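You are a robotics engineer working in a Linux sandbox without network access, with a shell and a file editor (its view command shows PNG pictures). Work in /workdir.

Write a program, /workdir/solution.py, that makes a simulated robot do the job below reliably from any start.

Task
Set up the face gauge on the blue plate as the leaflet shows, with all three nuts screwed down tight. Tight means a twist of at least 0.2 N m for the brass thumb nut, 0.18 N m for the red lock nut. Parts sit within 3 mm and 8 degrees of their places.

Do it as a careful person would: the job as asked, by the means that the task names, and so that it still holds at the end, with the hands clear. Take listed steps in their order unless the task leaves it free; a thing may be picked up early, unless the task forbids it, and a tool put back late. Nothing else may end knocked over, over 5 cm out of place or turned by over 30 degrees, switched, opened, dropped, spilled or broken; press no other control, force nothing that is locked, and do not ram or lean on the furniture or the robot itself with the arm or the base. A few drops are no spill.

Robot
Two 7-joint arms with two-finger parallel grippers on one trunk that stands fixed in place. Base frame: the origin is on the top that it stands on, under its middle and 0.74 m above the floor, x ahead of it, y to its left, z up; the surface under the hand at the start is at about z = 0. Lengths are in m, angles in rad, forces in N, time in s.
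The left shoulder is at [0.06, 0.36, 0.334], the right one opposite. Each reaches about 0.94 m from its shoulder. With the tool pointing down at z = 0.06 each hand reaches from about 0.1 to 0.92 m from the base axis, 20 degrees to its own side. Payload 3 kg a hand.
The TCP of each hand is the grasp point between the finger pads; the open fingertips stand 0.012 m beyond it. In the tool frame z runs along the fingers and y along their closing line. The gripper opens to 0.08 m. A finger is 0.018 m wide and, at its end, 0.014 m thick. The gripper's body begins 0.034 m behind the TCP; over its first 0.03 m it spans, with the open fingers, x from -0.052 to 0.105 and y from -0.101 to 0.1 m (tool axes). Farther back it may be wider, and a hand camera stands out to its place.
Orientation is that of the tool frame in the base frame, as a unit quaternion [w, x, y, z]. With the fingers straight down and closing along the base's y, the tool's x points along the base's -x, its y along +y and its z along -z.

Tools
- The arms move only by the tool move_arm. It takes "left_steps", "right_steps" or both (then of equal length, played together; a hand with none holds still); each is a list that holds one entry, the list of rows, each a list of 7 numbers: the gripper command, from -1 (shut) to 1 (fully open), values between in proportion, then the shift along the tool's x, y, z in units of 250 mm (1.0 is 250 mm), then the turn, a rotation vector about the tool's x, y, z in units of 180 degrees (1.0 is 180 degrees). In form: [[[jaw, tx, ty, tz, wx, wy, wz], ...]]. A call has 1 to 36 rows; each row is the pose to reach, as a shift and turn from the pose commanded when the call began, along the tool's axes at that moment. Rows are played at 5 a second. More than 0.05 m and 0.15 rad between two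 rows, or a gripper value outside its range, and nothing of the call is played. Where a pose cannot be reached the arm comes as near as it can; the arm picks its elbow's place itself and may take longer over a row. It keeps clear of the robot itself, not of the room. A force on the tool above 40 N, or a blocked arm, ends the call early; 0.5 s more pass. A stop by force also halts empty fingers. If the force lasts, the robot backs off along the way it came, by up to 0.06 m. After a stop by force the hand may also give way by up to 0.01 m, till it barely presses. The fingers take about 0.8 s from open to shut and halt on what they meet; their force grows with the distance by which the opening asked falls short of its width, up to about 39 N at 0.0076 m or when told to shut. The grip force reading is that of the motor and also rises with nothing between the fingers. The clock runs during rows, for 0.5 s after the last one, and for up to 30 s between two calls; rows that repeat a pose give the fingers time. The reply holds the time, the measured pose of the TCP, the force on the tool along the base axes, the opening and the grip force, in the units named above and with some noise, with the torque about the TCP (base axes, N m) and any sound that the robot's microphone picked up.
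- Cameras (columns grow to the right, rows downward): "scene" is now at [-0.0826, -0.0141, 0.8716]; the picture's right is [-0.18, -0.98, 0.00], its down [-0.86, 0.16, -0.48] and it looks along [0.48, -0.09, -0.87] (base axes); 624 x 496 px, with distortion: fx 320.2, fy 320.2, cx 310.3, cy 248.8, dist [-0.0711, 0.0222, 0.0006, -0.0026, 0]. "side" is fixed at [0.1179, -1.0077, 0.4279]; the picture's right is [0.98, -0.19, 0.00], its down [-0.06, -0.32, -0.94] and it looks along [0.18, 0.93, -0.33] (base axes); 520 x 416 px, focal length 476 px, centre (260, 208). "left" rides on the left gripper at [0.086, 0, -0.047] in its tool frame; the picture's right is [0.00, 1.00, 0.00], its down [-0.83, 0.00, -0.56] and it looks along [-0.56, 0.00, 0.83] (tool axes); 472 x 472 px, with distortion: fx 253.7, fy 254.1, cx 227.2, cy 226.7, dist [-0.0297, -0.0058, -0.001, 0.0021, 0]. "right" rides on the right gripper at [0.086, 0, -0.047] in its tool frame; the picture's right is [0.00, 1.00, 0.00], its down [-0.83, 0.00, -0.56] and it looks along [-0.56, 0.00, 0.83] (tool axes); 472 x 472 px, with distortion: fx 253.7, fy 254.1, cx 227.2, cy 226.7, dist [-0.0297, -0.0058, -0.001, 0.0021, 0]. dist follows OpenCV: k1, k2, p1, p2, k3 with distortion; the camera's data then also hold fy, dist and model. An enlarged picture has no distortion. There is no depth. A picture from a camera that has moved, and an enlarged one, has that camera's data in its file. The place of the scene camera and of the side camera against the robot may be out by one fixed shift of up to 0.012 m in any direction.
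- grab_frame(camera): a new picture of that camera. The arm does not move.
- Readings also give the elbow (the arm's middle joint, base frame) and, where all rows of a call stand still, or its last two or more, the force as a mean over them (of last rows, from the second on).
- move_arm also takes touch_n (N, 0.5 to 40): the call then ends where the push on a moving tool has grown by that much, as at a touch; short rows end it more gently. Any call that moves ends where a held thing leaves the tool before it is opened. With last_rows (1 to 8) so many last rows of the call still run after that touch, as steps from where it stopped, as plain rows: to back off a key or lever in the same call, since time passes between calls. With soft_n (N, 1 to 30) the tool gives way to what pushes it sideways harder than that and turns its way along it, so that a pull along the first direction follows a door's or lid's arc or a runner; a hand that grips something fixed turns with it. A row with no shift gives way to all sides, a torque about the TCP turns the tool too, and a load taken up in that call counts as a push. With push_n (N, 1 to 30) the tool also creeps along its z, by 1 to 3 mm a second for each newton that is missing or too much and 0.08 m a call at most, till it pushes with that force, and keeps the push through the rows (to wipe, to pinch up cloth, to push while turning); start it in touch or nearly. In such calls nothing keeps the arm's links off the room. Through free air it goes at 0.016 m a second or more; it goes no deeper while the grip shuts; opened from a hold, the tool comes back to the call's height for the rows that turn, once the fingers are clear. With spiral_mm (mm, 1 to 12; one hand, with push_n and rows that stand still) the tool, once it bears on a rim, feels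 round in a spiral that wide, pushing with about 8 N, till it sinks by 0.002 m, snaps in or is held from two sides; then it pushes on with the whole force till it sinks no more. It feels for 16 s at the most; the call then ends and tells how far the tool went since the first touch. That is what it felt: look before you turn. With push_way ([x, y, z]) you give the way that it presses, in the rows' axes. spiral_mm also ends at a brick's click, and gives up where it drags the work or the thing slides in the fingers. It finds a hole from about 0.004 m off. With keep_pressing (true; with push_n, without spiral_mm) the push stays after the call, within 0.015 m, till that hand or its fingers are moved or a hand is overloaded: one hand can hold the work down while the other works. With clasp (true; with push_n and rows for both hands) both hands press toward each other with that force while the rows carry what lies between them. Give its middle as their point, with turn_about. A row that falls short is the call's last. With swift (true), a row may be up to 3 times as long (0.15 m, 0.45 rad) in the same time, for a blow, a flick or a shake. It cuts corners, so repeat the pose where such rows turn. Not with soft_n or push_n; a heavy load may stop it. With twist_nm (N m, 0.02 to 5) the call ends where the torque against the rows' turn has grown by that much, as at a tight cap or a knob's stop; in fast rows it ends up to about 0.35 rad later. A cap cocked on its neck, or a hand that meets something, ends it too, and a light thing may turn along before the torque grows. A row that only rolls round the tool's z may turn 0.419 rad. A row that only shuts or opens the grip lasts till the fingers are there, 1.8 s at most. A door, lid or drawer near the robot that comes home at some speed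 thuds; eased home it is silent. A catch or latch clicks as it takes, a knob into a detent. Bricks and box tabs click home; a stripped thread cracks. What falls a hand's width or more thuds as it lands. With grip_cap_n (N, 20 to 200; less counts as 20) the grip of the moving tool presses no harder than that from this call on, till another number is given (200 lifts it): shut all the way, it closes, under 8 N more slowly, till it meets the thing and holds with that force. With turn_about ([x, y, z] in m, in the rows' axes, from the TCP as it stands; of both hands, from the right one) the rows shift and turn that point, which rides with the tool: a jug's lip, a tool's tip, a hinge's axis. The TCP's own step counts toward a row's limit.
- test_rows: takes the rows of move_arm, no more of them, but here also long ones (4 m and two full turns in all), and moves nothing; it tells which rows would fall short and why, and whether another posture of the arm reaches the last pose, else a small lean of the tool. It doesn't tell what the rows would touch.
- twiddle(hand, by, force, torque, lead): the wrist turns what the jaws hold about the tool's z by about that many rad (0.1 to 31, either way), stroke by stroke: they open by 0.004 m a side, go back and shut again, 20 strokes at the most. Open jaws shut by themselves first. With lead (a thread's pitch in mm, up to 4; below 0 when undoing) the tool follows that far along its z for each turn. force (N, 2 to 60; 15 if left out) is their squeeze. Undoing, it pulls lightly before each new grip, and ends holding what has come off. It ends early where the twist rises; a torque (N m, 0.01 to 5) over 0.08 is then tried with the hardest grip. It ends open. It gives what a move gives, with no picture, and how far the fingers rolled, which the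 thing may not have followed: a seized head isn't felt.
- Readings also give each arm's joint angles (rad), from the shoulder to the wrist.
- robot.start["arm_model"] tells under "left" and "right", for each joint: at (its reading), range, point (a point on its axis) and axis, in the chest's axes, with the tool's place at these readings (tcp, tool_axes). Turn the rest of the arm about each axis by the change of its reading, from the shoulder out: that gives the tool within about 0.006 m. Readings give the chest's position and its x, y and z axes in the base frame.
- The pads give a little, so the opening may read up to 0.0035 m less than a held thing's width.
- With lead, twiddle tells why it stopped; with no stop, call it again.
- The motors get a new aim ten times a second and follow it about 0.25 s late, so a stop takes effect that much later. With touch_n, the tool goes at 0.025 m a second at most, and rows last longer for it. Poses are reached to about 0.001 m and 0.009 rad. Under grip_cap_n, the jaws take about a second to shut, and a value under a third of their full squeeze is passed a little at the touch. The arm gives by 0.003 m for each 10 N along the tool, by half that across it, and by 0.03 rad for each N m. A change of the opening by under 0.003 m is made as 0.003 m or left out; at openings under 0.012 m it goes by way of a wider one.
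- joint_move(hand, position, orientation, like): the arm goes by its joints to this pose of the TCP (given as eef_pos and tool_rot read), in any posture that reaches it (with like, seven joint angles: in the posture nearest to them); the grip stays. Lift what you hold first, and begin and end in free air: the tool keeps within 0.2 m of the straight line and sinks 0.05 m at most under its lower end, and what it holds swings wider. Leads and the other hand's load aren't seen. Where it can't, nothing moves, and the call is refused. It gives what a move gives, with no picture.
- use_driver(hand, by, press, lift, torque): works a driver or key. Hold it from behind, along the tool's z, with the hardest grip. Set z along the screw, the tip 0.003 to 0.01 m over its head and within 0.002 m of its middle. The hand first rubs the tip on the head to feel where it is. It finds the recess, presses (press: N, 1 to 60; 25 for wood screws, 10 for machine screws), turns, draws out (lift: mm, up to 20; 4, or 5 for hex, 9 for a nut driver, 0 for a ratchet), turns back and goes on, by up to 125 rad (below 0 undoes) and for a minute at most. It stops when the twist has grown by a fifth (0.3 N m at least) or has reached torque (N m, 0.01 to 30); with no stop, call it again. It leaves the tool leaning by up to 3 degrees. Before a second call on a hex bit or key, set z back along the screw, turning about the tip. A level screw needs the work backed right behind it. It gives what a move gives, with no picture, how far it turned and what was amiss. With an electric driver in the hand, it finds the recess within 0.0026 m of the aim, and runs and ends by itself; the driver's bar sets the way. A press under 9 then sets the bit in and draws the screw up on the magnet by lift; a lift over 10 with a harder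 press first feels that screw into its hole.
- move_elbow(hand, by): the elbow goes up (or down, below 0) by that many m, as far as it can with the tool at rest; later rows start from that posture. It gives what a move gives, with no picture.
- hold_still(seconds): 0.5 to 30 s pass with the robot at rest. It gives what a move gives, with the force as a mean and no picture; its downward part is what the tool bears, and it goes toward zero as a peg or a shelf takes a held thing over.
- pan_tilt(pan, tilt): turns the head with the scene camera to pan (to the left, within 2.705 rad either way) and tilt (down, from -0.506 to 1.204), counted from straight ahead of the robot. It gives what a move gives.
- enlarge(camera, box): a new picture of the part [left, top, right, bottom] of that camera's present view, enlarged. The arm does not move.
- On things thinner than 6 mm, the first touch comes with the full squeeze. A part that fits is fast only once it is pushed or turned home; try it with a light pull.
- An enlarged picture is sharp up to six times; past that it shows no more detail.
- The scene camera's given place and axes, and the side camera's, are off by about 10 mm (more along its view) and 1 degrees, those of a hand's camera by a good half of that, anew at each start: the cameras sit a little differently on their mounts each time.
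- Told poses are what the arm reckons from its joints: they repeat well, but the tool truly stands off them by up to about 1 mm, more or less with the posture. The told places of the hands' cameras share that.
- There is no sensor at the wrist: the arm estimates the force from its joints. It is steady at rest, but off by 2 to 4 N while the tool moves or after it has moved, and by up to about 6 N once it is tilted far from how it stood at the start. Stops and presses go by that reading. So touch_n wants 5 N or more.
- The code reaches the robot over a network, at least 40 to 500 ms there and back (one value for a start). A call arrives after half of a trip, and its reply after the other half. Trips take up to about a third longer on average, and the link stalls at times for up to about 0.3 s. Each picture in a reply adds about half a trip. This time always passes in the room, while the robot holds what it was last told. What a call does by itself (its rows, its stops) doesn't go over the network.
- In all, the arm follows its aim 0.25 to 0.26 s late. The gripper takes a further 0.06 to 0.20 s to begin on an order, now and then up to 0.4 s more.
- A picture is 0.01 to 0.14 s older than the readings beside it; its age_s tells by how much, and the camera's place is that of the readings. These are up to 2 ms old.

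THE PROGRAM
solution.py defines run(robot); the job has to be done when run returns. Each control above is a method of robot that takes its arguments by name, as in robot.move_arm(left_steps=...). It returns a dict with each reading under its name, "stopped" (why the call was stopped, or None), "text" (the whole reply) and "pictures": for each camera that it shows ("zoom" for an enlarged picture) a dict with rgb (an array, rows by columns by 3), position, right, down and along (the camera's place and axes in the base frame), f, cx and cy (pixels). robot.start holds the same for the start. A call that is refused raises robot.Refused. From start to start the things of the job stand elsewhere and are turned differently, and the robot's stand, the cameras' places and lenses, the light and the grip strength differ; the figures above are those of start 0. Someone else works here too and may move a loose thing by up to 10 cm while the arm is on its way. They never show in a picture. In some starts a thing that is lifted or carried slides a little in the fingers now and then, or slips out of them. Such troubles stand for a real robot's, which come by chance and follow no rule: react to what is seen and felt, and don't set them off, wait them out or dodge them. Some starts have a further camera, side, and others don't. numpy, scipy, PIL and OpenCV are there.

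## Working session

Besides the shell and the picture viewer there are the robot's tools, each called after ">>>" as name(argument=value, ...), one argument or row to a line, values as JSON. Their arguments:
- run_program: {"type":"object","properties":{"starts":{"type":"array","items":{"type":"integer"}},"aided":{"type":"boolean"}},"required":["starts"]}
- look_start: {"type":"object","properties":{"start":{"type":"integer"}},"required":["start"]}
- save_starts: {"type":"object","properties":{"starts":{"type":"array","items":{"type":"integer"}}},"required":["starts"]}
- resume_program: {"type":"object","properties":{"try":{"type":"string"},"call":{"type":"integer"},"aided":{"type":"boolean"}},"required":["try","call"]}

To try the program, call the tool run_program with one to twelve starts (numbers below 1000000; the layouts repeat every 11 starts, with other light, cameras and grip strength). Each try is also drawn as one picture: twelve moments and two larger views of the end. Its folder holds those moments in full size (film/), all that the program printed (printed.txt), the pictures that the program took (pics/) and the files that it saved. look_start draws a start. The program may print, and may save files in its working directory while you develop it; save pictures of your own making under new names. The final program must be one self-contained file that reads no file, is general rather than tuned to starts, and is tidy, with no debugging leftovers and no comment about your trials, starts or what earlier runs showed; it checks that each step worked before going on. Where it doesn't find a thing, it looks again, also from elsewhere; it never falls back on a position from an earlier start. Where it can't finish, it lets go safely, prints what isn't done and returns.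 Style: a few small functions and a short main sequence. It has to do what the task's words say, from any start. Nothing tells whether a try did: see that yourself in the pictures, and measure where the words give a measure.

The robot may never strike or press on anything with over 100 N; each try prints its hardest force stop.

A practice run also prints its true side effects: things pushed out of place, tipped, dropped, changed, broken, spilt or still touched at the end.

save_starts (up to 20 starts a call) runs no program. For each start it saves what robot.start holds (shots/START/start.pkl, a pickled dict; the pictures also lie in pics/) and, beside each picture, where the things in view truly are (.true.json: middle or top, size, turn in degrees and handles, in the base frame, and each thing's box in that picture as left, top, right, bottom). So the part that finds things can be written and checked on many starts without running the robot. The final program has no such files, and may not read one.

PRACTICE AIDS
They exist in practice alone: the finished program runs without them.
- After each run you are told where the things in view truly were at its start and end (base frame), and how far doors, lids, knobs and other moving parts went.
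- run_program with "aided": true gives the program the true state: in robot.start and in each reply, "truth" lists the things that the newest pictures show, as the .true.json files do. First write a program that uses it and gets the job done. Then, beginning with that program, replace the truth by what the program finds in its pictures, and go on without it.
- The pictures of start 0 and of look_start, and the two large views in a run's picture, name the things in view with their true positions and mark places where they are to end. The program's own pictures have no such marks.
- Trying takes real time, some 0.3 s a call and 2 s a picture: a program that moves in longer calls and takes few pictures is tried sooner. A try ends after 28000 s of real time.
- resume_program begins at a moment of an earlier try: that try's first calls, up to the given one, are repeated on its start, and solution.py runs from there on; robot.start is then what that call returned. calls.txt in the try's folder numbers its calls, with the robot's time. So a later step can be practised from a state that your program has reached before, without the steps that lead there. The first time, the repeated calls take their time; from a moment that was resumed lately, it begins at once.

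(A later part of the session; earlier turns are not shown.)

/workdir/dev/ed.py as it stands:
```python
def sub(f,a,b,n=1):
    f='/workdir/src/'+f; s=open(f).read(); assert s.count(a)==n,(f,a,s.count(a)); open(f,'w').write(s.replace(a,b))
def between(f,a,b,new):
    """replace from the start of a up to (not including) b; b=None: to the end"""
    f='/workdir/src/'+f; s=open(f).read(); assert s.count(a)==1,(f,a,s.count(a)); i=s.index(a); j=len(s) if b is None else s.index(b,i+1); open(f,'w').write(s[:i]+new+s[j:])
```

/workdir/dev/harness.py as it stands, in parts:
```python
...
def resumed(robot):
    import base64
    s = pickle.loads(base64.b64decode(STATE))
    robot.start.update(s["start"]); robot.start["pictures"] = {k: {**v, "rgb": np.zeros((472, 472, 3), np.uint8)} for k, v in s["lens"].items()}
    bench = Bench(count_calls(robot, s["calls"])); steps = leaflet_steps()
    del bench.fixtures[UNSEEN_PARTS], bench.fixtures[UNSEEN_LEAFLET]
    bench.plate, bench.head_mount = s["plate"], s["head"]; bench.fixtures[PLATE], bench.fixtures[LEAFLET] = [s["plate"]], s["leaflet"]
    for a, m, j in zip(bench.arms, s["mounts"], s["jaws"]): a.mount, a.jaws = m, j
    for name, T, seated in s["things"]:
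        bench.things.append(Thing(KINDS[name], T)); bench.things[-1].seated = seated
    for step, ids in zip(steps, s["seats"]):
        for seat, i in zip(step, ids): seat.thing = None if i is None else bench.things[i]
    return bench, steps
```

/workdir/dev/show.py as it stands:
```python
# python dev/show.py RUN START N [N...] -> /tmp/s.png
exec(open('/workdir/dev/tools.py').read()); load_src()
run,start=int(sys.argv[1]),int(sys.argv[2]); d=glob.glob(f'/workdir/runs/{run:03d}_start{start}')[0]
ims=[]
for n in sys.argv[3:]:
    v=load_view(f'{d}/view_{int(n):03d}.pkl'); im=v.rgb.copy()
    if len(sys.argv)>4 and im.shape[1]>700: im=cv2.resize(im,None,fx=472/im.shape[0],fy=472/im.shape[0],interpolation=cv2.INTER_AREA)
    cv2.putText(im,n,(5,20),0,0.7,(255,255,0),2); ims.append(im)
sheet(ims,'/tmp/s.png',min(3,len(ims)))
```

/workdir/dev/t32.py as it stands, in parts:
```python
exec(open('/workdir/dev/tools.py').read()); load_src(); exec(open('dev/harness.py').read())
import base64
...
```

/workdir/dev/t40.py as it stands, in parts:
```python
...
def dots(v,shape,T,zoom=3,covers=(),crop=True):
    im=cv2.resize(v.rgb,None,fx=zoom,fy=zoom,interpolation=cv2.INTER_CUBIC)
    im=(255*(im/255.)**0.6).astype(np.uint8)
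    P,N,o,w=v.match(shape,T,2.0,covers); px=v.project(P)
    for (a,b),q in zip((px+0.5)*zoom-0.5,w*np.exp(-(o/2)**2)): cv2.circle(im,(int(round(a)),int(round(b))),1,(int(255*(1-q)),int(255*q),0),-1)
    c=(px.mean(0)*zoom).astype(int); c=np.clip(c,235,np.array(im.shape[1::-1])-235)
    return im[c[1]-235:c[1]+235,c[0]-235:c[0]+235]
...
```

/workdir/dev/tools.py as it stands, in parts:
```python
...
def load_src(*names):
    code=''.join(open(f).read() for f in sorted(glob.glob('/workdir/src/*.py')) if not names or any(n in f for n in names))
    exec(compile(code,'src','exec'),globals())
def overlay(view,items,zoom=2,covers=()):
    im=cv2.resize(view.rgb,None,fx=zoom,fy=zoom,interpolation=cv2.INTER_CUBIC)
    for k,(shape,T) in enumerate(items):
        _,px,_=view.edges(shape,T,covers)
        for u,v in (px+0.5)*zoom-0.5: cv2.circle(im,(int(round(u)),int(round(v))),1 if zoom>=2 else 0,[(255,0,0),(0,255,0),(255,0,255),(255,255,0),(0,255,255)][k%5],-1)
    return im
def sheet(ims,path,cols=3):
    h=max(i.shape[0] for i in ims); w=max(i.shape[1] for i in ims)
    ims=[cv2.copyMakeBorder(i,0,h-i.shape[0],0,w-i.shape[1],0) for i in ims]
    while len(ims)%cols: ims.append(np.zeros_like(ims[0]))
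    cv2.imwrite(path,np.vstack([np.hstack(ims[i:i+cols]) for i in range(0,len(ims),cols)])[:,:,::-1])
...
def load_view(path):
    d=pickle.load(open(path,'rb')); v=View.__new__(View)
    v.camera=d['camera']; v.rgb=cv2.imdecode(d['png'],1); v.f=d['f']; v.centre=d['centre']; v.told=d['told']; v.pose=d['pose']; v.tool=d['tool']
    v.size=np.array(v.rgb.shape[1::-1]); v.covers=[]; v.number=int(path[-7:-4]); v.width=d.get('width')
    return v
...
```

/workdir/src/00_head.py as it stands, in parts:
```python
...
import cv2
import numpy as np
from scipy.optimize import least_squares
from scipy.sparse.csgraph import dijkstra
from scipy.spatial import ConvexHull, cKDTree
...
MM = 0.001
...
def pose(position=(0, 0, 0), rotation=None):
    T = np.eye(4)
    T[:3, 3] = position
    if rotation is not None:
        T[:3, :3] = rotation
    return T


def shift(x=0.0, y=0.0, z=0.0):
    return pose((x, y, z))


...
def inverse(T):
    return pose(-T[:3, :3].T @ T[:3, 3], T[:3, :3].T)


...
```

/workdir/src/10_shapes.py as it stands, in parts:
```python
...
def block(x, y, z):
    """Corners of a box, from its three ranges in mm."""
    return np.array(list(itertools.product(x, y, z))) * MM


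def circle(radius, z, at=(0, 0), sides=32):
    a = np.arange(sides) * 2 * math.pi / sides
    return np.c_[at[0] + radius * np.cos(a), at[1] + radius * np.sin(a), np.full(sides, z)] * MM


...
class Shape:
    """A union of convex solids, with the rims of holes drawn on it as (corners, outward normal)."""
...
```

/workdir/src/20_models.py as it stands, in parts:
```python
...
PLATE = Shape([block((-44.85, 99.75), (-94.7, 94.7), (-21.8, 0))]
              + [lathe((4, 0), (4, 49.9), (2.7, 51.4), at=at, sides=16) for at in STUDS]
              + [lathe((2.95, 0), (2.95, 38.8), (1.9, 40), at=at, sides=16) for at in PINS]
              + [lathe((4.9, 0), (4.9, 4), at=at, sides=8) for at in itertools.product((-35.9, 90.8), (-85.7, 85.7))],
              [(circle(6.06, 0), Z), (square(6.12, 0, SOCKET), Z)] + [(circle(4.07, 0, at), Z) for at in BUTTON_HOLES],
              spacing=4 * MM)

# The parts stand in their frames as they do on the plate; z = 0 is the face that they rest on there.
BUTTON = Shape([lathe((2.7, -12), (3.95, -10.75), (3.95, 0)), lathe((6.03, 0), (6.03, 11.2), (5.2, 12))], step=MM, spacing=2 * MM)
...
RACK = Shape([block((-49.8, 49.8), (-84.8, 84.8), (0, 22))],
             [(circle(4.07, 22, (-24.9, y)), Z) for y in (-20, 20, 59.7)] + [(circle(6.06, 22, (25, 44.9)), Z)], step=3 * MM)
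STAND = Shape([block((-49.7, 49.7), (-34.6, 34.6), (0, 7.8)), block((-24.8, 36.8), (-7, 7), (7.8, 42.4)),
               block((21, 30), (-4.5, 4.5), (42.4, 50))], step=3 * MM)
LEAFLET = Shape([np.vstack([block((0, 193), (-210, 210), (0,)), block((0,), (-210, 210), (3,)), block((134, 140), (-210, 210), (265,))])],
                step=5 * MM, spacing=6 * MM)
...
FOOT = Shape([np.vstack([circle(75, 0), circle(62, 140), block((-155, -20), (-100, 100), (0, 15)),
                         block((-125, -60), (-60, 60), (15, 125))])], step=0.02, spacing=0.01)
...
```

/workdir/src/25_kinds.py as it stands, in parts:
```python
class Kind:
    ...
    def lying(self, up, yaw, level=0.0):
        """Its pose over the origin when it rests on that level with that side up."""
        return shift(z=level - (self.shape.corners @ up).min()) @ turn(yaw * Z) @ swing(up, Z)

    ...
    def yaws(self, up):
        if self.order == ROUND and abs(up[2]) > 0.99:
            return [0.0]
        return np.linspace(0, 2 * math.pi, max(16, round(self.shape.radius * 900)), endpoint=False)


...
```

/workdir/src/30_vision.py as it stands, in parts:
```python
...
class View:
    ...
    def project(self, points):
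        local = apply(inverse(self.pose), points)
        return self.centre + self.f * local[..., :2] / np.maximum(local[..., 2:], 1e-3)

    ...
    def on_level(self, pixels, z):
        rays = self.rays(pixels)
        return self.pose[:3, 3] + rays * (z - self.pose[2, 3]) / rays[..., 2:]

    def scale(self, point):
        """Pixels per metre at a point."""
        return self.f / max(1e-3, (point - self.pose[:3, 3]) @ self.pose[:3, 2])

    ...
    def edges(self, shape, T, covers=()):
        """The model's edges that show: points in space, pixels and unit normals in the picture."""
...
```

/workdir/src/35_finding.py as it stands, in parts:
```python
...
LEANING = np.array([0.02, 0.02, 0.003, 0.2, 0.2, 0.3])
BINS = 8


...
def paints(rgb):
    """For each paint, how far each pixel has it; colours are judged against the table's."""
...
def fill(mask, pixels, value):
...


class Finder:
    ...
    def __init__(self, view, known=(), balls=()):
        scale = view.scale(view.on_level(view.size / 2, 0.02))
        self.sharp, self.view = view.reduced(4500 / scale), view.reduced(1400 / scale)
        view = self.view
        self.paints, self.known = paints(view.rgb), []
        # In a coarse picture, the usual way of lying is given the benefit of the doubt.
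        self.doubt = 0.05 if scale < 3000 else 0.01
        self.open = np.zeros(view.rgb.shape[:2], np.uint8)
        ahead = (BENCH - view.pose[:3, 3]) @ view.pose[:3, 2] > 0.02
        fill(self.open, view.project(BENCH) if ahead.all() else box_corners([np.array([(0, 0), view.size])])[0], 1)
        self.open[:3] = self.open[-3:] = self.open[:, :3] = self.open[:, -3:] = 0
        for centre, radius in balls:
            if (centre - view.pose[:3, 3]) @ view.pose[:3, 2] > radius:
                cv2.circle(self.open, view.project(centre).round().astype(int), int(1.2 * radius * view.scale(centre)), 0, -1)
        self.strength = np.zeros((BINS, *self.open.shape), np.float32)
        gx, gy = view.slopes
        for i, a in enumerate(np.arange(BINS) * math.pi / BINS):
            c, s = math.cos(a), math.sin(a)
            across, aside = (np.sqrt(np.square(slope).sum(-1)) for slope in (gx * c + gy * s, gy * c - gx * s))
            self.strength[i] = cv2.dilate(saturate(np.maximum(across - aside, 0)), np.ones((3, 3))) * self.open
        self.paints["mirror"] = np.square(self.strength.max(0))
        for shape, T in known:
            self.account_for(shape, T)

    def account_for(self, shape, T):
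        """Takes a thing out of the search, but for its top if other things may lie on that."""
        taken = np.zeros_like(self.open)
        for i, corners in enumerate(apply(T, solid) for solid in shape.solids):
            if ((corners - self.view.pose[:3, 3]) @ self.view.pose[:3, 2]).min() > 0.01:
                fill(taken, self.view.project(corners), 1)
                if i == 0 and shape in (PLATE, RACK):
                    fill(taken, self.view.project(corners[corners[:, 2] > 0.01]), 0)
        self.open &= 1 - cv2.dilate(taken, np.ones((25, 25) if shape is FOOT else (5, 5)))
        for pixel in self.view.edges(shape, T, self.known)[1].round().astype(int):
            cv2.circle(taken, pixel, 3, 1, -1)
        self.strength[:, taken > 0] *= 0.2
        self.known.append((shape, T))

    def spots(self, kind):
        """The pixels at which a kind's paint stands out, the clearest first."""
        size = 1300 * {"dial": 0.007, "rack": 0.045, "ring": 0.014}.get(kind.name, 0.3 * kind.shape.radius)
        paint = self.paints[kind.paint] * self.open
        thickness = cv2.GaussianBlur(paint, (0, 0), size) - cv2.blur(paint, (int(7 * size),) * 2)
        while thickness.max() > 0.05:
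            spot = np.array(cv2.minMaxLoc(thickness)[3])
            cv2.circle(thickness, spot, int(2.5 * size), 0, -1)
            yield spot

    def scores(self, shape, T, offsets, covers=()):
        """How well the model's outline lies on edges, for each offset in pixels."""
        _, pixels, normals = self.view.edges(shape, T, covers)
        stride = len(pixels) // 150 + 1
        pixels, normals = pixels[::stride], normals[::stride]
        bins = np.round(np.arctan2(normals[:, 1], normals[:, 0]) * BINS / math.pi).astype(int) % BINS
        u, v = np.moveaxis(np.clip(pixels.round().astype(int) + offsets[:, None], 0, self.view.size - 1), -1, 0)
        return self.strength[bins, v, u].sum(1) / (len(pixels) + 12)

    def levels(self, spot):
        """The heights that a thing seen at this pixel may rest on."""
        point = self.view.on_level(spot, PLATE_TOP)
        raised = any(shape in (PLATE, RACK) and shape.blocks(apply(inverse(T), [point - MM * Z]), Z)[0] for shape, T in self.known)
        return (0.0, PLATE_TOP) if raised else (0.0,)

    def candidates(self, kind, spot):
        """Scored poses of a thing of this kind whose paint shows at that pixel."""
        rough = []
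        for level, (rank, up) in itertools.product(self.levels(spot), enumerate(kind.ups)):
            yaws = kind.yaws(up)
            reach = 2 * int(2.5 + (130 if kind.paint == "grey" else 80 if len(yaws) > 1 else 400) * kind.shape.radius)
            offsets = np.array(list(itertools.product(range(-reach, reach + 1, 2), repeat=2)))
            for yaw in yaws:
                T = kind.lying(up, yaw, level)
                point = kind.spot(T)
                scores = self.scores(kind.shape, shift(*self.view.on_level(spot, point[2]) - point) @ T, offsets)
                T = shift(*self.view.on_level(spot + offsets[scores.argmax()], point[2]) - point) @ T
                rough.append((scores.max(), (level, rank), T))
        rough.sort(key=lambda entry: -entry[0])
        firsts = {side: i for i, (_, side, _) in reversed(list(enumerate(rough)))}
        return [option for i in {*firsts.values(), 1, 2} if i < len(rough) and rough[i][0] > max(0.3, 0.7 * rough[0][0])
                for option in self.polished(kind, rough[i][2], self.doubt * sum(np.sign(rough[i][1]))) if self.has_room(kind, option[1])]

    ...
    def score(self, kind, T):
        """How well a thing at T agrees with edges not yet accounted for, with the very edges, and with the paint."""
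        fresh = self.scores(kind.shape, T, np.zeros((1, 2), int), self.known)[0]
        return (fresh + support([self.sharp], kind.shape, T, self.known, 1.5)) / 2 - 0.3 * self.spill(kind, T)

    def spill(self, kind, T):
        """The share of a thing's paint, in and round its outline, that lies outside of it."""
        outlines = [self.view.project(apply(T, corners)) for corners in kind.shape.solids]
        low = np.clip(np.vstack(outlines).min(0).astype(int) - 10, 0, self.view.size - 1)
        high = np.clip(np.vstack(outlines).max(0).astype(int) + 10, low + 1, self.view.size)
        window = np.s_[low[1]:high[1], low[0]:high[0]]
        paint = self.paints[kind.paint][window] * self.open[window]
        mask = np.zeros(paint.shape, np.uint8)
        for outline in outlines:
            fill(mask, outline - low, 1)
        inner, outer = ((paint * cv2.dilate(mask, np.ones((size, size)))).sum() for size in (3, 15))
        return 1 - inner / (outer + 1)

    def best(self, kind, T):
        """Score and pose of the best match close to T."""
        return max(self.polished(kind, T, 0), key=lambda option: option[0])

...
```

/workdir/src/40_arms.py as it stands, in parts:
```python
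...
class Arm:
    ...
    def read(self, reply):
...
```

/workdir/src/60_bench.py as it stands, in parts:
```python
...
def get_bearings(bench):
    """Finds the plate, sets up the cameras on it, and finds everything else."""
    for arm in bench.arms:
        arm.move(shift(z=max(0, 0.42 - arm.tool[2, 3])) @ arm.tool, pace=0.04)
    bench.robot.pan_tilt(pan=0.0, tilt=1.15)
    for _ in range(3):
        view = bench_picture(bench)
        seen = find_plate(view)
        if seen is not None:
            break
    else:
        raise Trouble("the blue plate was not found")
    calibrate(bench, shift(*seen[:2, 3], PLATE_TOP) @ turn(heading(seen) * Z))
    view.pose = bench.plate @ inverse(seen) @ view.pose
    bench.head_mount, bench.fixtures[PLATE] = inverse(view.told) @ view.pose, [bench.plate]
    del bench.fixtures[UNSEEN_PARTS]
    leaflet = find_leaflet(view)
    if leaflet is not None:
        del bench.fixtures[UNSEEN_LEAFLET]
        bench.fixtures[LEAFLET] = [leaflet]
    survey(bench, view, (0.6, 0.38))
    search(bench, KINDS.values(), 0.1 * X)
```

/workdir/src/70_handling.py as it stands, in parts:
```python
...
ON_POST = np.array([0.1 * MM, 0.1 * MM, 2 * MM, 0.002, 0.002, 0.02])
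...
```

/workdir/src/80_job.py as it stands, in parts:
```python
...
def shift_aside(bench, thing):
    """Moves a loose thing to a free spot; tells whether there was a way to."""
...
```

View /tmp/s.png

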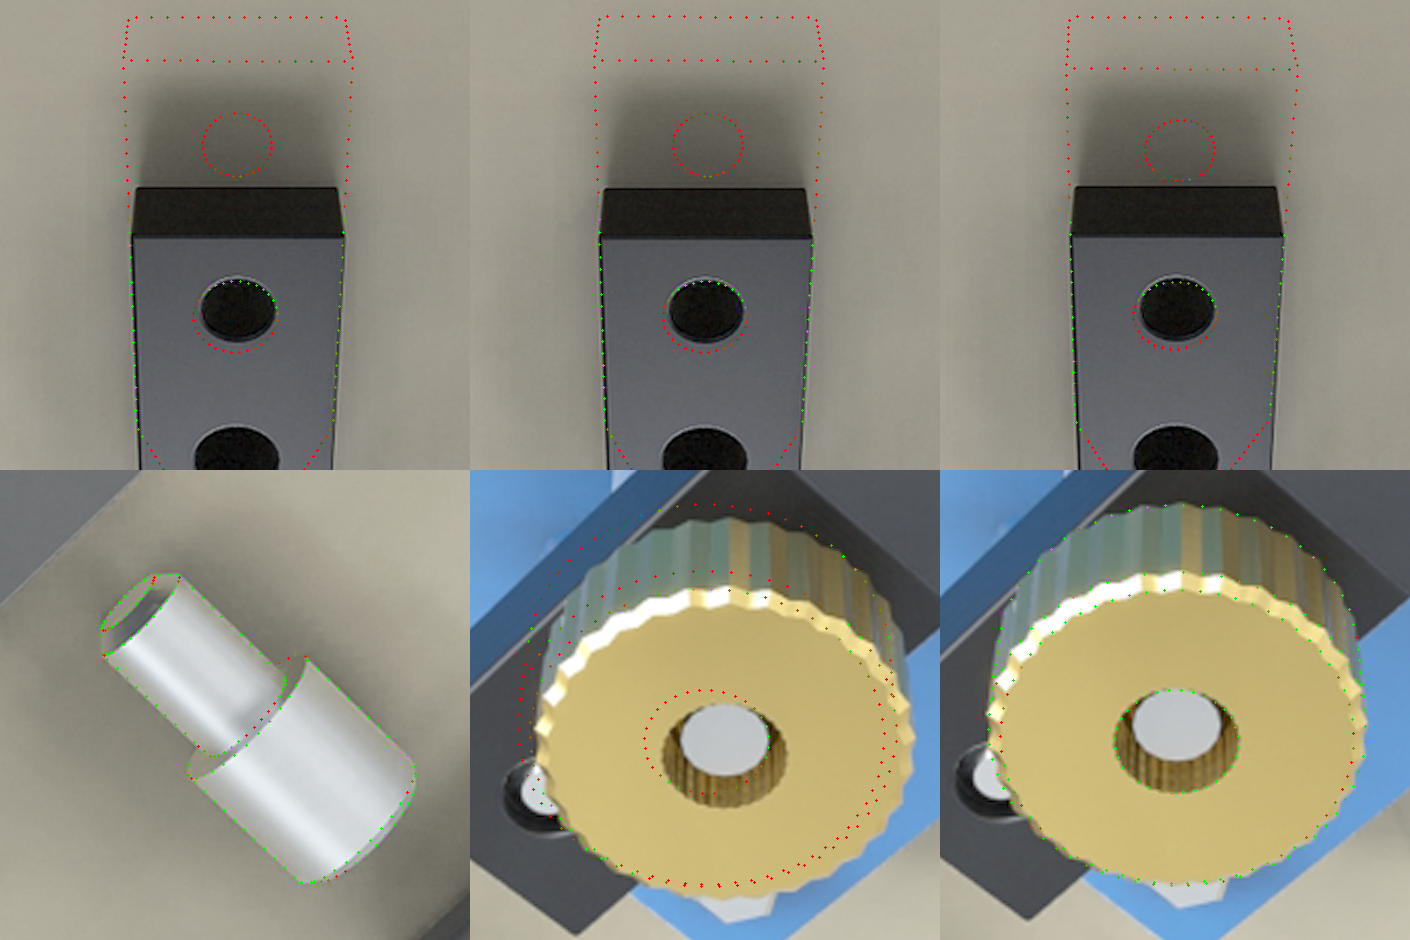

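```bash
cd /workdir && f() { grep -v "] check \|] found " runs/018_start$1/log.txt | cut -c1-${2:-200}; }; f 202 | grep -n "STATE" | tr '\n' ';' ; echo; f 202 170 | awk '/STATE pilot/{c++} c>=1' | grep -v "] in None\|] direct [0-9]\|] plate \|] closed" | head -n 75; grep "found\|check clamp" runs/018_start199/log.txt | cut -c1-120 | head -n 40
```

```text
10:[ 476|134] STATE bearings 61;23:[ 562|142] STATE button 95;38:[ 743|171] STATE button 131;59:[ 928|182] STATE button 186;71:[1037|198] STATE pilot 217;90:[1176|215] STATE ring 269;102:[1277|246] STATE sleeve 296;114:[1338|254] STATE sleeve 327;144:[1494|270] STATE clamp 402;
[1037|198] STATE pilot 217
[1040|201] hold ring [0.2919, -0.2007, 0.0076] left tcp [-0.0, 0.0, 14.0] z [0.0, 0.0, -1.0] x [-1.0, 0.0, -0.0] w 52 c 1.1 0.1028 0.008
[1056|202] inspect 35 ring [0.52, 0.52, 0.28, 0.28] [-0.4, 0.5, -0.0] [0.0, -0.0, 1.0]
[1086|205] TROUBLE the ring is not in the fingers
[1113|210] hold ring [0.2923, -0.2038, 0.0076] left tcp [-0.0, 0.0, 14.0] z [0.0, 0.0, -1.0] x [-1.0, 0.0, -0.0] w 52 c 1.1 0.3137 0.008
[1130|210] inspect 37 ring [0.73, 0.74] [-0.4, -0.1, -0.1] [0.0, 0.0, 1.0]
[1148|214] deliver 0.0737 tcp [-0.1, -0.3, 14.3] z [-0.0, -0.0, -1.0] x [-0.3, 1.0, -0.0] w 52 c 0.0
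[1158|215] in hand 39 ring 0.8707 1 [-0.43, -0.0, 0.22, 0.05, -0.07, 0.07]
[1169|215] lowered False [-0.05, -0.24, -0.12] [-0.7, 0.4, -2.1]
[1176|215] seated 40 0.875 [0.01, -0.16, 0.07, 0.07, 0.03, -0.18] t 603.6
[1176|215] STATE ring 269
[1191|230] hold sleeve [0.2666, -0.1136, 0.0137] left tcp [4.0, 0.0, 23.5] z [0.0, 0.0, -1.0] x [-1.0, 0.0, -0.0] w 18 c 1.9 1.276 0.008
[1204|230] inspect 41 sleeve [0.7, 0.67, 0.7, 0.67] [-0.3, 0.1, -0.0] [-0.0, 0.0, 1.0]
[1244|245] deliver 0.2446 tcp [0.3, -3.6, 23.9] z [0.0, -0.0, -1.0] x [-0.0, 1.0, -0.0] w 18 c 0.0
[1257|245] in hand 43 sleeve 0.8399 1 [-0.31, 0.49, 0.23, 0.09, -0.19, -0.02]
[1271|245] lowered False [-0.03, -0.08, 0.35] [0.1, -3.5, 0.6]
[1277|246] seated 44 0.847 [-0.16, 0.07, 0.23, -0.06, -0.07, -0.0] t 673.1
[1277|246] STATE sleeve 296
[1281|249] hold sleeve [0.1852, -0.266, 0.0137] left tcp [-0.5, 0.0, 20.9] z [0.26, 0.0, -0.97] x [-1.0, 0.0, -0.3] w 18 c 0.8 0.715 0.008
[1288|249] inspect 45 sleeve [0.72, 0.72] [-0.4, -0.2, -0.0] [-0.0, -0.0, 1.0]
[1308|253] deliver 1.4833 tcp [0.5, 0.8, 20.9] z [-0.14, -0.22, -0.96] x [0.5, 0.8, -0.3] w 18 c 0.0
[1319|254] in hand 47 sleeve 0.8458 1 [-0.14, 0.14, 0.35, 0.14, -0.09, -0.09]
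[1332|254] lowered False [-0.04, -0.24, 0.12] [-1.3, 0.5, 2.5]
[1338|254] seated 48 0.8118 [-0.17, -0.05, 0.31, 0.02, -0.08, 0.15] t 725.7
[1338|254] STATE sleeve 327
[1339|256] hold clamp [0.3839, -0.1875, 0.0055] left tcp [-0.0, 0.0, 13.5] z [0.0, 0.0, -1.0] x [-1.0, 0.0, -0.0] w 22 c 0.7 0.4636 0.008
[1347|257] inspect 49 clamp [0.84, 0.84, 0.74, 0.84, 0.3] [-0.6, 0.8, -0.0] [-0.0, -0.0, 1.0]
[1356|257] TROUBLE the clamp is not in the fingers
[1372|260] direct None
[1372|261] relay None
[1373|261] direct None
[1374|262] relay (np.float64(7.577534131076171), 'tcp [-0.0, 0.0, 12.5] z [0.0, 0.0, -1.0] x [-1.0, 0.0, -0.0] w 22 c 0.7')
[1374|262] hold clamp [0.3778, -0.1954, 0.0108] right tcp [1.0, -6.2, 0.2] z [0.0, 0.97, 0.26] x [0.0, 0.3, -1.0] w 60 c 1.2 3.4358 0.008
[1381|262] inspect 51 clamp [0.78, 0.77, 0.66, 0.67, 0.4, 0.42] [-0.8, -0.8, 0.0] [0.0, -1.0, -0.0]
[1381|263] direct None
[1382|264] relay (np.float64(7.222863711322793), 'tcp [-0.0, 0.0, 12.5] z [0.0, 0.0, -1.0] x [-1.0, 0.0, -0.0] w 22 c 0.7')
[1394|264] deliver None tcp [0.9, -7.1, 0.3] z [0.0, 0.97, 0.26] x [-0.0, 0.3, -1.0] w 60 c 0.0
[1398|264] in hand 52 clamp 0.805 1 [0.08, 0.13, -0.78, -0.41, 0.46, -0.11]
[1398|264] hand over tcp [1.0, -6.4, 0.5] z [0.01, 0.96, 0.27] x [-0.0, 0.3, -1.0] w 60 c 0.0 tcp [-0.0, 0.0, 12.5] z [0.0, 0.0, -1.0] x [-1.0, 0.0, -0.0] w 22 c 0.7
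[1416|268] in hand 53 clamp 0.8454 1 [0.24, 0.03, -0.12, -0.03, -0.29, -0.05]
[1423|268] offered 54 0.7932 [0.16, 0.59, -0.64, 0.05, 0.06, 0.21]
[1452|269] deliver 0.2997 tcp [-0.2, -0.2, 12.6] z [-0.0, -0.0, -1.0] x [-1.0, 0.0, 0.0] w 22 c 0.0
[1474|270] in hand 56 clamp 0.676 1 [-0.48, -0.03, 2.29, -0.05, -0.19, 0.06]
[1484|270] lowered False [0.26, -0.04, -0.03] [-0.4, 1.9, -0.3]
[1494|270] seated 57 0.7116 [0.15, -0.04, -0.1, 0.04, 0.02, -0.36] t 858.2
[1494|270] STATE clamp 402
[1494|270] direct None
[1495|271] relay None
[1503|272] inspect 58 clamp [0.88, 0.88, 0.82, 0.82, 0.4, 0.4] [-0.8, 0.4, -0.0] [-0.0, 0.0, 1.0]
[1503|272] direct None
[1504|273] relay None
[1506|275] shift aside brass nut
[1506|275] hold brass nut [0.074, -0.1424, 0.0075] left tcp [-0.0, 0.0, 13.5] z [0.0, 0.0, -1.0] x [-1.0, 0.0, -0.0] w 26 c 1.4 1.898 0.008
[1519|276] inspect 59 brass nut [0.83, 0.83, 0.55, 0.4] [-0.3, 0.0, -0.0] [0.0, 0.0, 1.0]
[1534|277] TROUBLE the brass nut is not in the fingers
[1553|280] direct None
[1554|280] relay None
[1556|283] shift aside brass nut
[1556|283] hold brass nut [0.1168, -0.1359, 0.0075] left tcp [-0.0, 0.0, 13.5] z [0.0, 0.0, -1.0] x [-1.0, 0.0, -0.0] w 26 c 1.4 1.1076 0.008
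[1568|284] inspect 61 brass nut [0.63, 0.62, 0.76, 0.44] [0.5, -0.7, 0.0] [-0.0, 0.0, -1.0]
[1584|286] in hand 62 brass nut 0.8006 1 [0.05, 0.41, -0.49, -0.0, -0.4, 0.01]
[1596|286] lowered False [0.54, -0.26, 0.19] [0.6, 2.4, -0.3]
[1600|286] direct None
[1600|287] relay None
[1602|289] shift aside brass nut
[1602|289] hold brass nut [0.16, -0.18, 0.0075] left tcp [0.0, 0.0, 1.5] z [-0.0, 0.0, 1.0] x [1.0, 0.0, 0.0] w 26 c 1.7 0.2356 0.008
[1607|289] inspect 63 brass nut [0.79, 0.64, 0.78, 0.48] [0.4, -0.3, 0.0] [-0.0, 0.0, -1.0]
[1626|291] in hand 64 brass nut 0.7903 1 [-0.02, 0.7, 0.12, -0.08, -0.38, 0.0]
[1635|291] lowered False [0.34, -0.53, -0.41] [-0.3, 0.7, 0.2]
[1639|291] direct None
[1639|292] relay None
[1641|294] shift aside brass nut
[1641|294] hold brass nut [0.16, -0.18, 0.0075] left tcp [0.0, 0.0, 1.5] z [-0.0, 0.0, 1.0] x [1.0, 0.0, 0.0] w 26 c 1.7 0.2348 0.008
[1648|294] inspect 65 brass nut [0.79, 0.64, 0.78, 0.48] [0.3, -0.2, 0.0] [-0.0, 0.0, -1.0]
[1663|295] in hand 66 brass nut 0.8007 1 [-0.04, 0.97, 0.21, -0.04, -0.24, 0.02]
[  84| 12] found rack 0.8868 [0.244, 0.1955, 0.011] up [-0.0, 0.0, 1.0]
[  84| 13] found stand 0.7495 [0.4254, 0.1897, 0.025] up [-0.0, 0.0, 1.0]
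[ 135| 39] found ring 0.7524 [0.1325, -0.0802, 0.0076] up [-0.0, 0.0, 1.0]
[ 145| 42] found pilot 0.8452 [0.4261, 0.3231, 0.0246] up [0.0, 0.0, 1.0]
[ 145| 42] found clamp 0.8403 [0.1166, 0.0826, 0.0055] up [0.0, -0.0, 1.0]
[ 146| 42] found red nut 0.8413 [0.1904, -0.1983, 0.0075] up [0.0, -0.0, 1.0]
[ 146| 43] found brass nut 0.8098 [0.365, -0.4184, 0.0075] up [0.0, -0.0, 1.0]
[ 146| 43] found brass nut 0.7913 [0.1994, -0.0557, 0.0075] up [-0.0, 0.0, 1.0]
[ 152| 44] found sleeve 0.7744 [0.2108, -0.2672, 0.0136] up [-0.0, -0.0, 1.0]
[ 152| 44] found button 0.7188 [0.4118, 0.1218, 0.012] up [-0.0, 0.0, 1.0]
[ 196| 61] found clamp 0.4983 [0.356, -0.2321, 0.0055] up [-0.0, -0.0, 1.0]
[ 200| 63] found button 0.4873 [0.1352, 0.1722, 0.012] up [0.0, 0.0, 1.0]
[ 200| 63] found sleeve 0.433 [0.3973, -0.3409, 0.009] up [1.0, -0.0, 0.0]
[ 239| 63] check clamp 0.8482 0.0008
[ 375|101] check clamp 0.8449 0.0014
[ 451|130] check clamp 0.5215 0.0005
[ 553|177] found dial 0.7215 [0.4484, -0.0626, 0.0151] up [-0.0, -0.98, 0.22]
[ 555|178] found button 0.5638 [0.4568, 0.045, 0.012] up [-0.0, 0.0, 1.0]
```

```bash
cd /workdir
cat dev/t11.py; head -c 1500 dev/truth_data.py; export OMP_NUM_THREADS=1; python dev/show.py 18 199 1
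```

```text
# detector test: python dev/t11.py RUN START...   (writes dev/lay_N.pkl)
exec(open('/workdir/dev/tools.py').read()); load_src(); exec(open('dev/truth_data.py').read())
OFFLINE=False
class R: pass
r=R(); r.start=pickle.load(open('shots/0/start.pkl','rb'))
NAME={'rest button':'button','centring pilot':'pilot','green-banded ring':'ring','riser sleeve':'sleeve','strap clamp':'clamp','square column':'column','dial gauge':'dial','brass thumb nut':'brass nut','red lock nut':'red nut','dial stand':'stand'}
for n in map(int,sys.argv[2:]):
    t0=time.time(); b=Bench(r); v=load_view(glob.glob(f'runs/{int(sys.argv[1]):03d}_start{n}/view_001.pkl')[0])
    for a in b.arms: a.joints=PARKED
    LOG=[]; log=lambda *a:LOG.append(a)
    T=find_plate(v); st=[t for t in TR[n%11] if t['name']=='dial stand'][0]['centre']; P=shift(st[0]-.13,st[1]-.2,PLATE_TOP); v.pose=P@inverse(T)@v.pose
    del b.fixtures[UNSEEN_PARTS],b.fixtures[UNSEEN_LEAFLET]; b.fixtures[PLATE]=[P]; b.fixtures[LEAFLET]=[find_leaflet(v)]
    survey(b,v,(0.6,0.38)); t1=time.time()-t0
    pickle.dump(dict(plate=P,leaflet=b.fixtures[LEAFLET][0],things=[(t.kind.name,t.pose) for t in b.things]),open(f'dev/lay_{n%11}.pkl','wb'))
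    errs=[]; used=set()
    for t in TR[n%11]:
        if t['name'] not in NAME: continue
        d,th=min([(np.linalg.norm(x.middle()[:2]-t['centre'][:2]),x) for x in b.loose(KINDS[NAME[t['name']]])],key=lambda e:e[0],default=(1,0))
        if d>0.015: errs.append(('MISS',t['name'],t['centre'])); continue
        tilt=math.acos(np.clip(th.pose[2,2],-1,1))/DEG; used.add(th)
        if d>0.006 or abs(tilt-t['tilt'])>8: errs.append((t['name'],t['centre'],th.middle().round(3).tolist(),round(tilt),t['tilt']))
    errs+=[('FALSE',x.kind.name,x.middle().round(3).tolist()) for x in b.things if x not in used and x.kind.name!='rack']
    found=' '.join(f"{a[1][:2]}{int(100*a[2])}" for a in LOG if a[0]=='found'); LOG.clear(); survey(b,v,[])
    print(n,round(t1),'s',found,errs,'recheck low:',[(a[1],round(float(a[2]),2)) for a in LOG if a[0]=='check' and a[2]<0.55])
TR={0: [{'name': 'rest button', 'centre': [0.146, 0.073, 0.012], 'size': [0.012, 0.012, 0.024], 'yaw': 83.0, 'tilt': 0}, {'name': 'rest button', 'centre': [0.204, -0.111, 0.012], 'size': [0.012, 0.012, 0.024], 'yaw': -16.0, 'tilt': 0}, {'name': 'rest button', 'centre': [0.353, 0.063, 0.006], 'size': [0.012, 0.012, 0.024], 'yaw': 91.0, 'tilt': 90}, {'name': 'centring pilot', 'centre': [0.308, 0.01, 0.019], 'size': [0.025, 0.025, 0.049], 'yaw': 44.0, 'tilt': 52}, {'name': 'green-banded ring', 'centre': [0.447, -0.401, 0.008], 'size': [0.052, 0.052, 0.015], 'yaw': -4.0, 'tilt': 0}, {'name': 'riser sleeve', 'centre': [0.29, -0.276, 0.014], 'size': [0.018, 0.018, 0.027], 'yaw': -121.0, 'tilt': 0}, {'name': 'strap clamp', 'centre': [0.138, -0.066, 0.006], 'size': [0.06, 0.022, 0.011], 'yaw': -81.0, 'tilt': 0}, {'name': 'riser sleeve', 'centre': [0.382, -0.468, 0.014], 'size': [0.018, 0.018, 0.027], 'yaw': -30.0, 'tilt': 0}, {'name':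 'strap clamp', 'centre': [0.474, -0.173, 0.006], 'size': [0.06, 0.022, 0.011], 'yaw': -56.0, 'tilt': 0}, {'name': 'square column', 'centre': [0.307, 0.102, 0.056], 'size': [0.02, 0.02, 0.101], 'yaw': -91.0, 'tilt': 0}, {'name': 'dial gauge', 'centre': [0.462, -0.019, 0.015], 'size': [0.042, 0.081, 0.093], 'yaw': -128.0, 'tilt': 77}, {'name': 'brass thumb nut', 'centre': [0.321, -0.401, 0.008], 'size': [0.026, 0.026, 0.015], 'yaw': 93.0, 'tilt': 0}, {'name': 'brass thumb nut', 'centre': [0.175, -0.157, 0.008], 'size': [0.026, 0.026, 0.015], 'yaw': 173.0,
```

View /tmp/s.png

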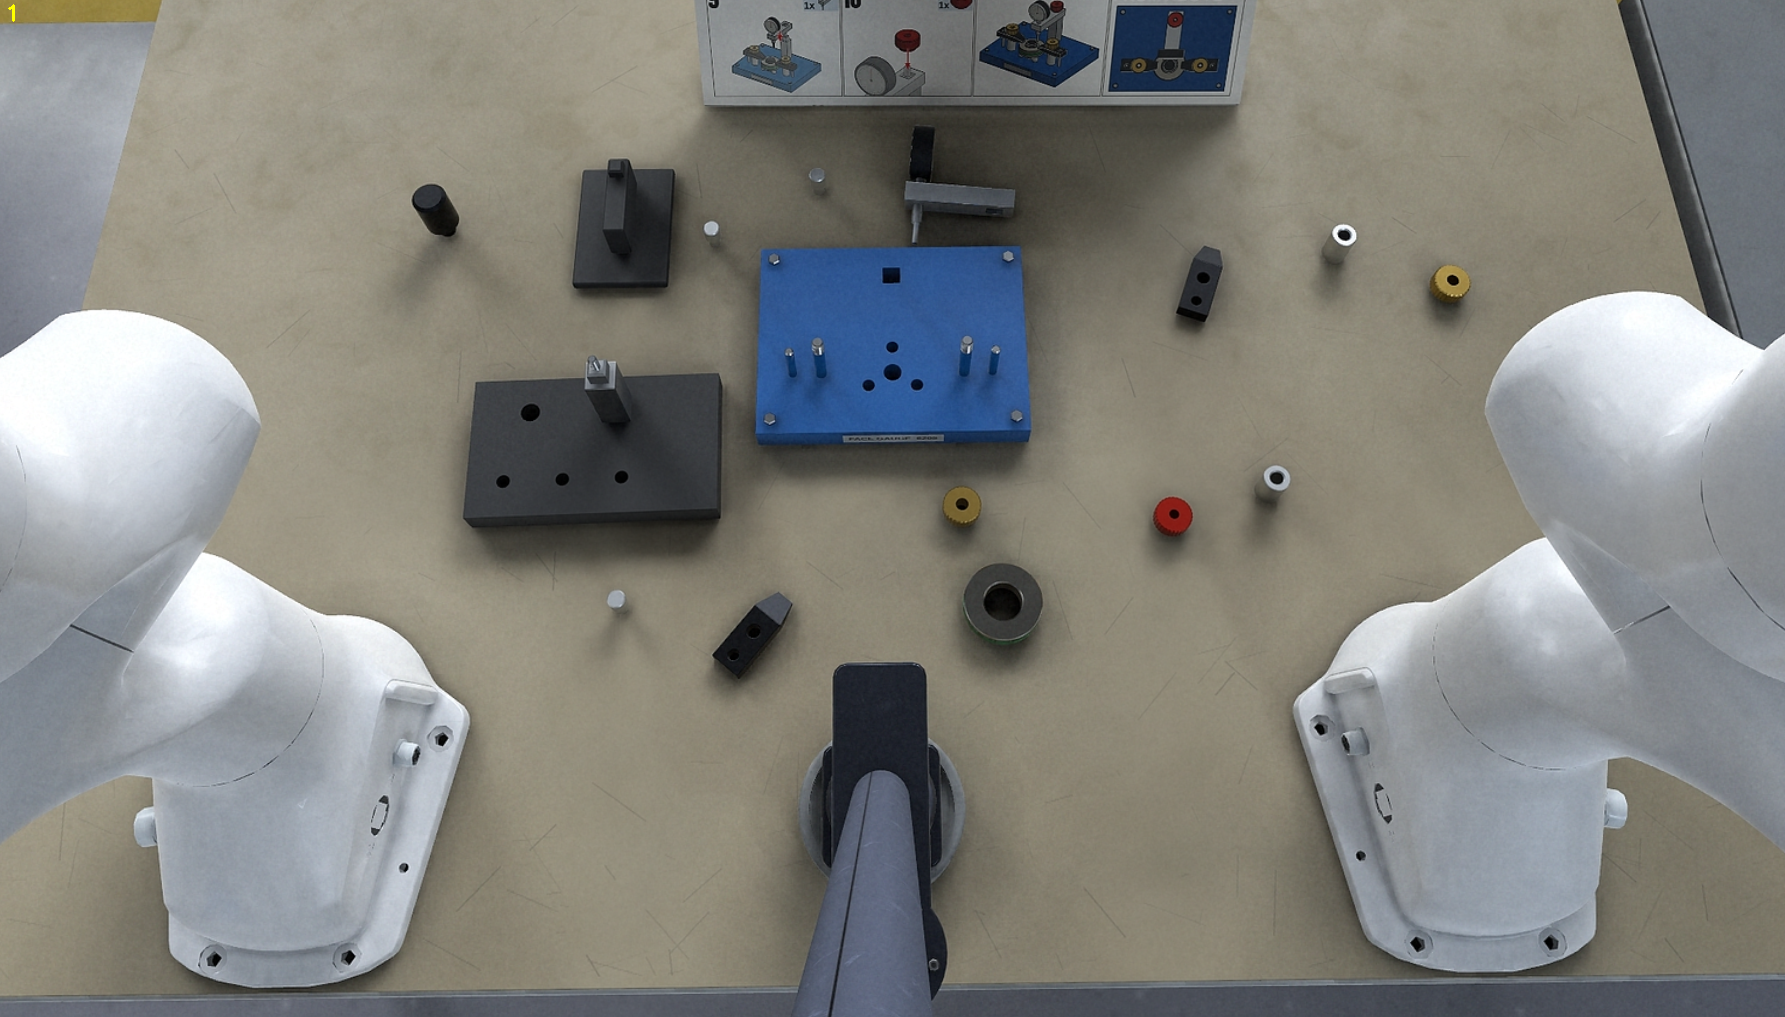

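```bash
cd /workdir && export OMP_NUM_THREADS=1 && git init -q 2>/dev/null; cp -r src /workdir/dev/src_bak_018; python - <<'E'
exec(open('/workdir/dev/ed.py').read())
between('35_finding.py','    def account_for(self, shape, T):','    def spots(self, kind):','''    def account_for(self, shape, T):
        """Takes a thing out of the search, but for its plain faces, before which other things may show."""
        taken = np.zeros_like(self.open)
        for i, corners in enumerate(apply(T, solid) for solid in shape.solids):
            if ((corners - self.view.pose[:3, 3]) @ self.view.pose[:3, 2]).min() > 0.01 and (i or shape is not PLATE):
                fill(taken, self.view.project(corners), 1)
                if shape is RACK:
                    fill(taken, self.view.project(corners[corners[:, 2] > 0.01]), 0)
        self.open &= 1 - cv2.dilate(taken, np.ones((25, 25) if shape is FOOT else (5, 5)))
        taken *= shape not in (RACK, STAND)
        for pixel in self.view.edges(shape, T, self.known)[1].round().astype(int):
            cv2.circle(taken, pixel, 3, 1, -1)
        self.strength[:, taken > 0] *= 0.2
        self.known.append((shape, T))

''')
between('35_finding.py','    def scores(self, shape, T, offsets, covers=()):','    def levels(self, spot):','''    def samples(self, shape, T, covers=()):
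        """Indices into the edge strengths for some points of a model's outline: direction, row and column."""
        _, pixels, normals = self.view.edges(shape, T, covers)
        stride = len(pixels) // 120 + 1
        bins = np.round(np.arctan2(normals[::stride, 1], normals[::stride, 0]) * BINS / math.pi).astype(int) % BINS
        return bins, *pixels[::stride, ::-1].round().astype(int).T

    def slide(self, shape, T, spot, margin):
        """Score and pose of the best match as a model slides to all the places where it covers a pixel, give or take a margin."""
        middle = apply(T, shape.middle)
        T = shift(*self.view.on_level(spot, middle[2]) - middle) @ T
        bins, v, u = self.samples(shape, T)
        if len(bins) < 8:
            return 0.0, T
        grow, step = round(margin * self.view.scale(T[:3, 3])), 1 + int(shape.radius > 0.02)
        low, high = (np.clip(spot - [edge(u), edge(v)] + way * grow, -BORDER, BORDER) for edge, way in ((max, -1), (min, 1)))
        windows = sliding_window_view(self.padded, np.maximum(high - low, 0)[::-1] + 1, (1, 2))[..., ::step, ::step]
        scores = windows[bins, v + BORDER + low[1], u + BORDER + low[0]].sum(0) / (len(bins) + 12)
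        _, score, _, offset = cv2.minMaxLoc(scores)
        return score, shift(*np.subtract(*self.view.on_level([spot + low + step * np.array(offset), spot], middle[2]))) @ T

''')
between('35_finding.py','    def candidates(self, kind, spot):','        rough.sort(','''    def candidates(self, kind, spot, margin=2 * MM):
        """Scored poses of a thing of this kind that shows at that pixel, give or take a margin."""
        rough = [(score, (level, rank), T) for level, (rank, up) in itertools.product(self.levels(spot), enumerate(kind.ups))
                 for score, T in (self.slide(kind.shape, kind.lying(up, yaw, level), spot, margin) for yaw in kind.yaws(up))]
''')
sub('35_finding.py','''        self.strength = np.zeros((BINS, *self.open.shape), np.float32)
''','''        self.padded = np.zeros((BINS, *np.add(self.open.shape, 2 * BORDER)), np.float32)
        self.strength = self.padded[:, BORDER:-BORDER, BORDER:-BORDER]
''')
sub('35_finding.py','BINS = 8\n','BINS, BORDER = 8, 100\n')
sub('35_finding.py','''        fresh = self.scores(kind.shape, T, np.zeros((1, 2), int), self.known)[0]
        return (fresh + support''','''        fresh = self.strength[self.samples(kind.shape, T, self.known)]
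        return (fresh.sum() / (len(fresh) + 12) + support''')
between('35_finding.py','        paint = self.paints[kind.paint][window] * self.open[window]','    def best(self','''        paint, mask = self.paints[kind.paint][window], np.zeros(self.open[window].shape, np.uint8)
        for outline in outlines:
            fill(mask, outline - low, 1)
        inner, outer = (cv2.dilate(mask, np.ones((size, size))) for size in (3, 15))
        return 1 - (paint * inner).sum() / ((paint * (inner | outer & self.open[window])).sum() + 1)

''')
sub('00_head.py','import numpy as np\n','import numpy as np\nfrom numpy.lib.stride_tricks import sliding_window_view\n')
sub('20_models.py','''at in itertools.product((-35.9, 90.8), (-85.7, 85.7))],''','''at in itertools.product((-35.9, 90.8), (-85.7, 85.7))]
              + [block((-45, -44.8), (-36, 36), (-17, -5))],''')
E
cat > dev/t41.py <<'E'
# rectify the plate's front side to measure the label
exec(open('/workdir/dev/tools.py').read()); load_src()
ims=[]
for st,call in ((199,64),(204,82)):
  s=pickle.load(open(f'runs/018_start{st}/state_{call}.pkl','rb'))
  for n in range(2,8):
    v=load_view(f'runs/018_start{st}/view_{n:03d}.pkl'); v.pose=v.told@s['mounts'][v.camera=='right']
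    if apply(inverse(s['plate']),v.pose[:3,3])[0]<-0.08:
        yy,zz=np.meshgrid(np.arange(60,-60,-0.1),np.arange(5,-27,-0.1)); P=apply(s['plate'],np.stack([0*yy-44.85,yy,zz],-1)*MM); px=v.project(P).astype(np.float32)
        ims.append(cv2.remap(v.rgb,px[...,0],px[...,1],cv2.INTER_CUBIC))
sheet(ims[:2],'/tmp/s.png',1)
E
python dev/t41.py
```

```text
(no output)
```

View /tmp/s.png

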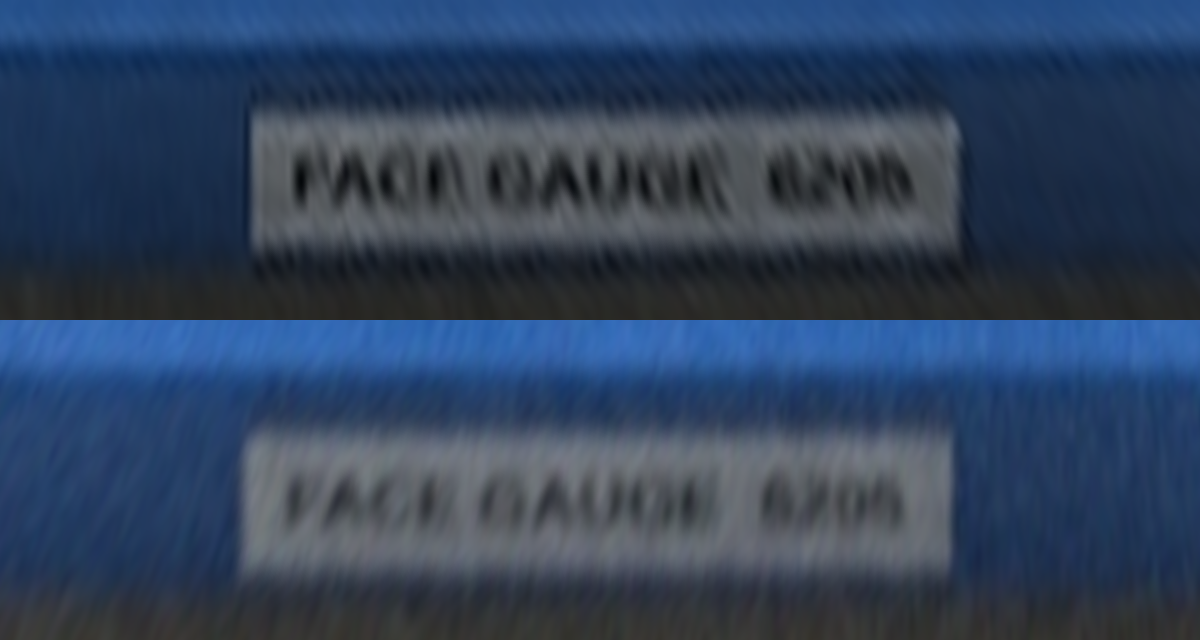

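```bash
cd /workdir && export OMP_NUM_THREADS=1 && python - <<'E'
exec(open('/workdir/dev/ed.py').read())
sub('20_models.py','''at in itertools.product((-35.9, 90.8), (-85.7, 85.7))]
              + [block((-45, -44.8), (-36, 36), (-17, -5))],''','''at in itertools.product((-35.9, 90.8), (-85.7, 85.7))],''')
sub('20_models.py','''              spacing=4 * MM)
''','''              spacing=4 * MM)
LABEL = Shape([block((-45.3, -44.9), (-35.5, 35.5), (-19.5, -5))], step=3 * MM)
''')
sub('60_bench.py','''    bench.head_mount, bench.fixtures[PLATE] = inverse(view.told) @ view.pose, [bench.plate]
''','''    bench.head_mount = inverse(view.told) @ view.pose
    bench.fixtures[PLATE] = bench.fixtures[LABEL] = [bench.plate]
''')
s=open('dev/t11.py').read().replace('b.fixtures[PLATE]=[P]','b.fixtures[PLATE]=b.fixtures[LABEL]=[P]').replace('t0=time.time()','t0=time.process_time()').replace('t1=time.time()-t0','t1=time.process_time()-t0'); open('dev/t11.py','w').write(s)
s=open('dev/harness.py').read().replace('bench.fixtures[PLATE], bench.fixtures[LEAFLET] = [s["plate"]], s["leaflet"]','bench.fixtures[PLATE] = bench.fixtures[LABEL] = [s["plate"]]; bench.fixtures[LEAFLET] = s["leaflet"]'); open('dev/harness.py','w').write(s)
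E
(python dev/t11.py 18 198 199 201 > /tmp/a.txt 2>&1 & python dev/t11.py 18 202 203 204 > /tmp/b.txt 2>&1; wait); cat /tmp/a.txt /tmp/b.txt
```

```text
198 22 s ra86 st75 di70 ri65 cl83 cl77 pi63 re84 br80 br78 sl73 sl68 bu64 bu63 bu53 [('rest button', [0.353, 0.063, 0.006], [0.353, 0.061, 0.012], 0, 90)] recheck low: [('button', 0.51)]
199 10 s ra87 st74 di70 ri74 cl90 pi84 cl81 re84 br81 br79 sl80 sl75 bu68 bu60 bu48 [] recheck low: [('button', 0.49)]
201 13 s ra82 st73 di68 ri71 cl77 cl72 pi67 re80 br78 br78 sl73 bu73 sl70 bu56 bu50 [] recheck low: [('button', 0.51)]
202 13 s ra87 st74 di65 ri69 cl83 pi81 cl78 re82 br78 br75 bu79 sl70 sl67 bu61 bu60 [] recheck low: []
203 12 s ra88 st73 di67 ri69 cl86 cl81 pi69 re81 br81 br78 bu73 sl73 bu71 bu68 sl67 [] recheck low: []
204 11 s ra89 st76 di74 ri66 cl88 pi83 cl83 re83 br82 br79 sl70 sl68 bu67 bu59 bu46 [] recheck low: [('button', 0.46)]
```

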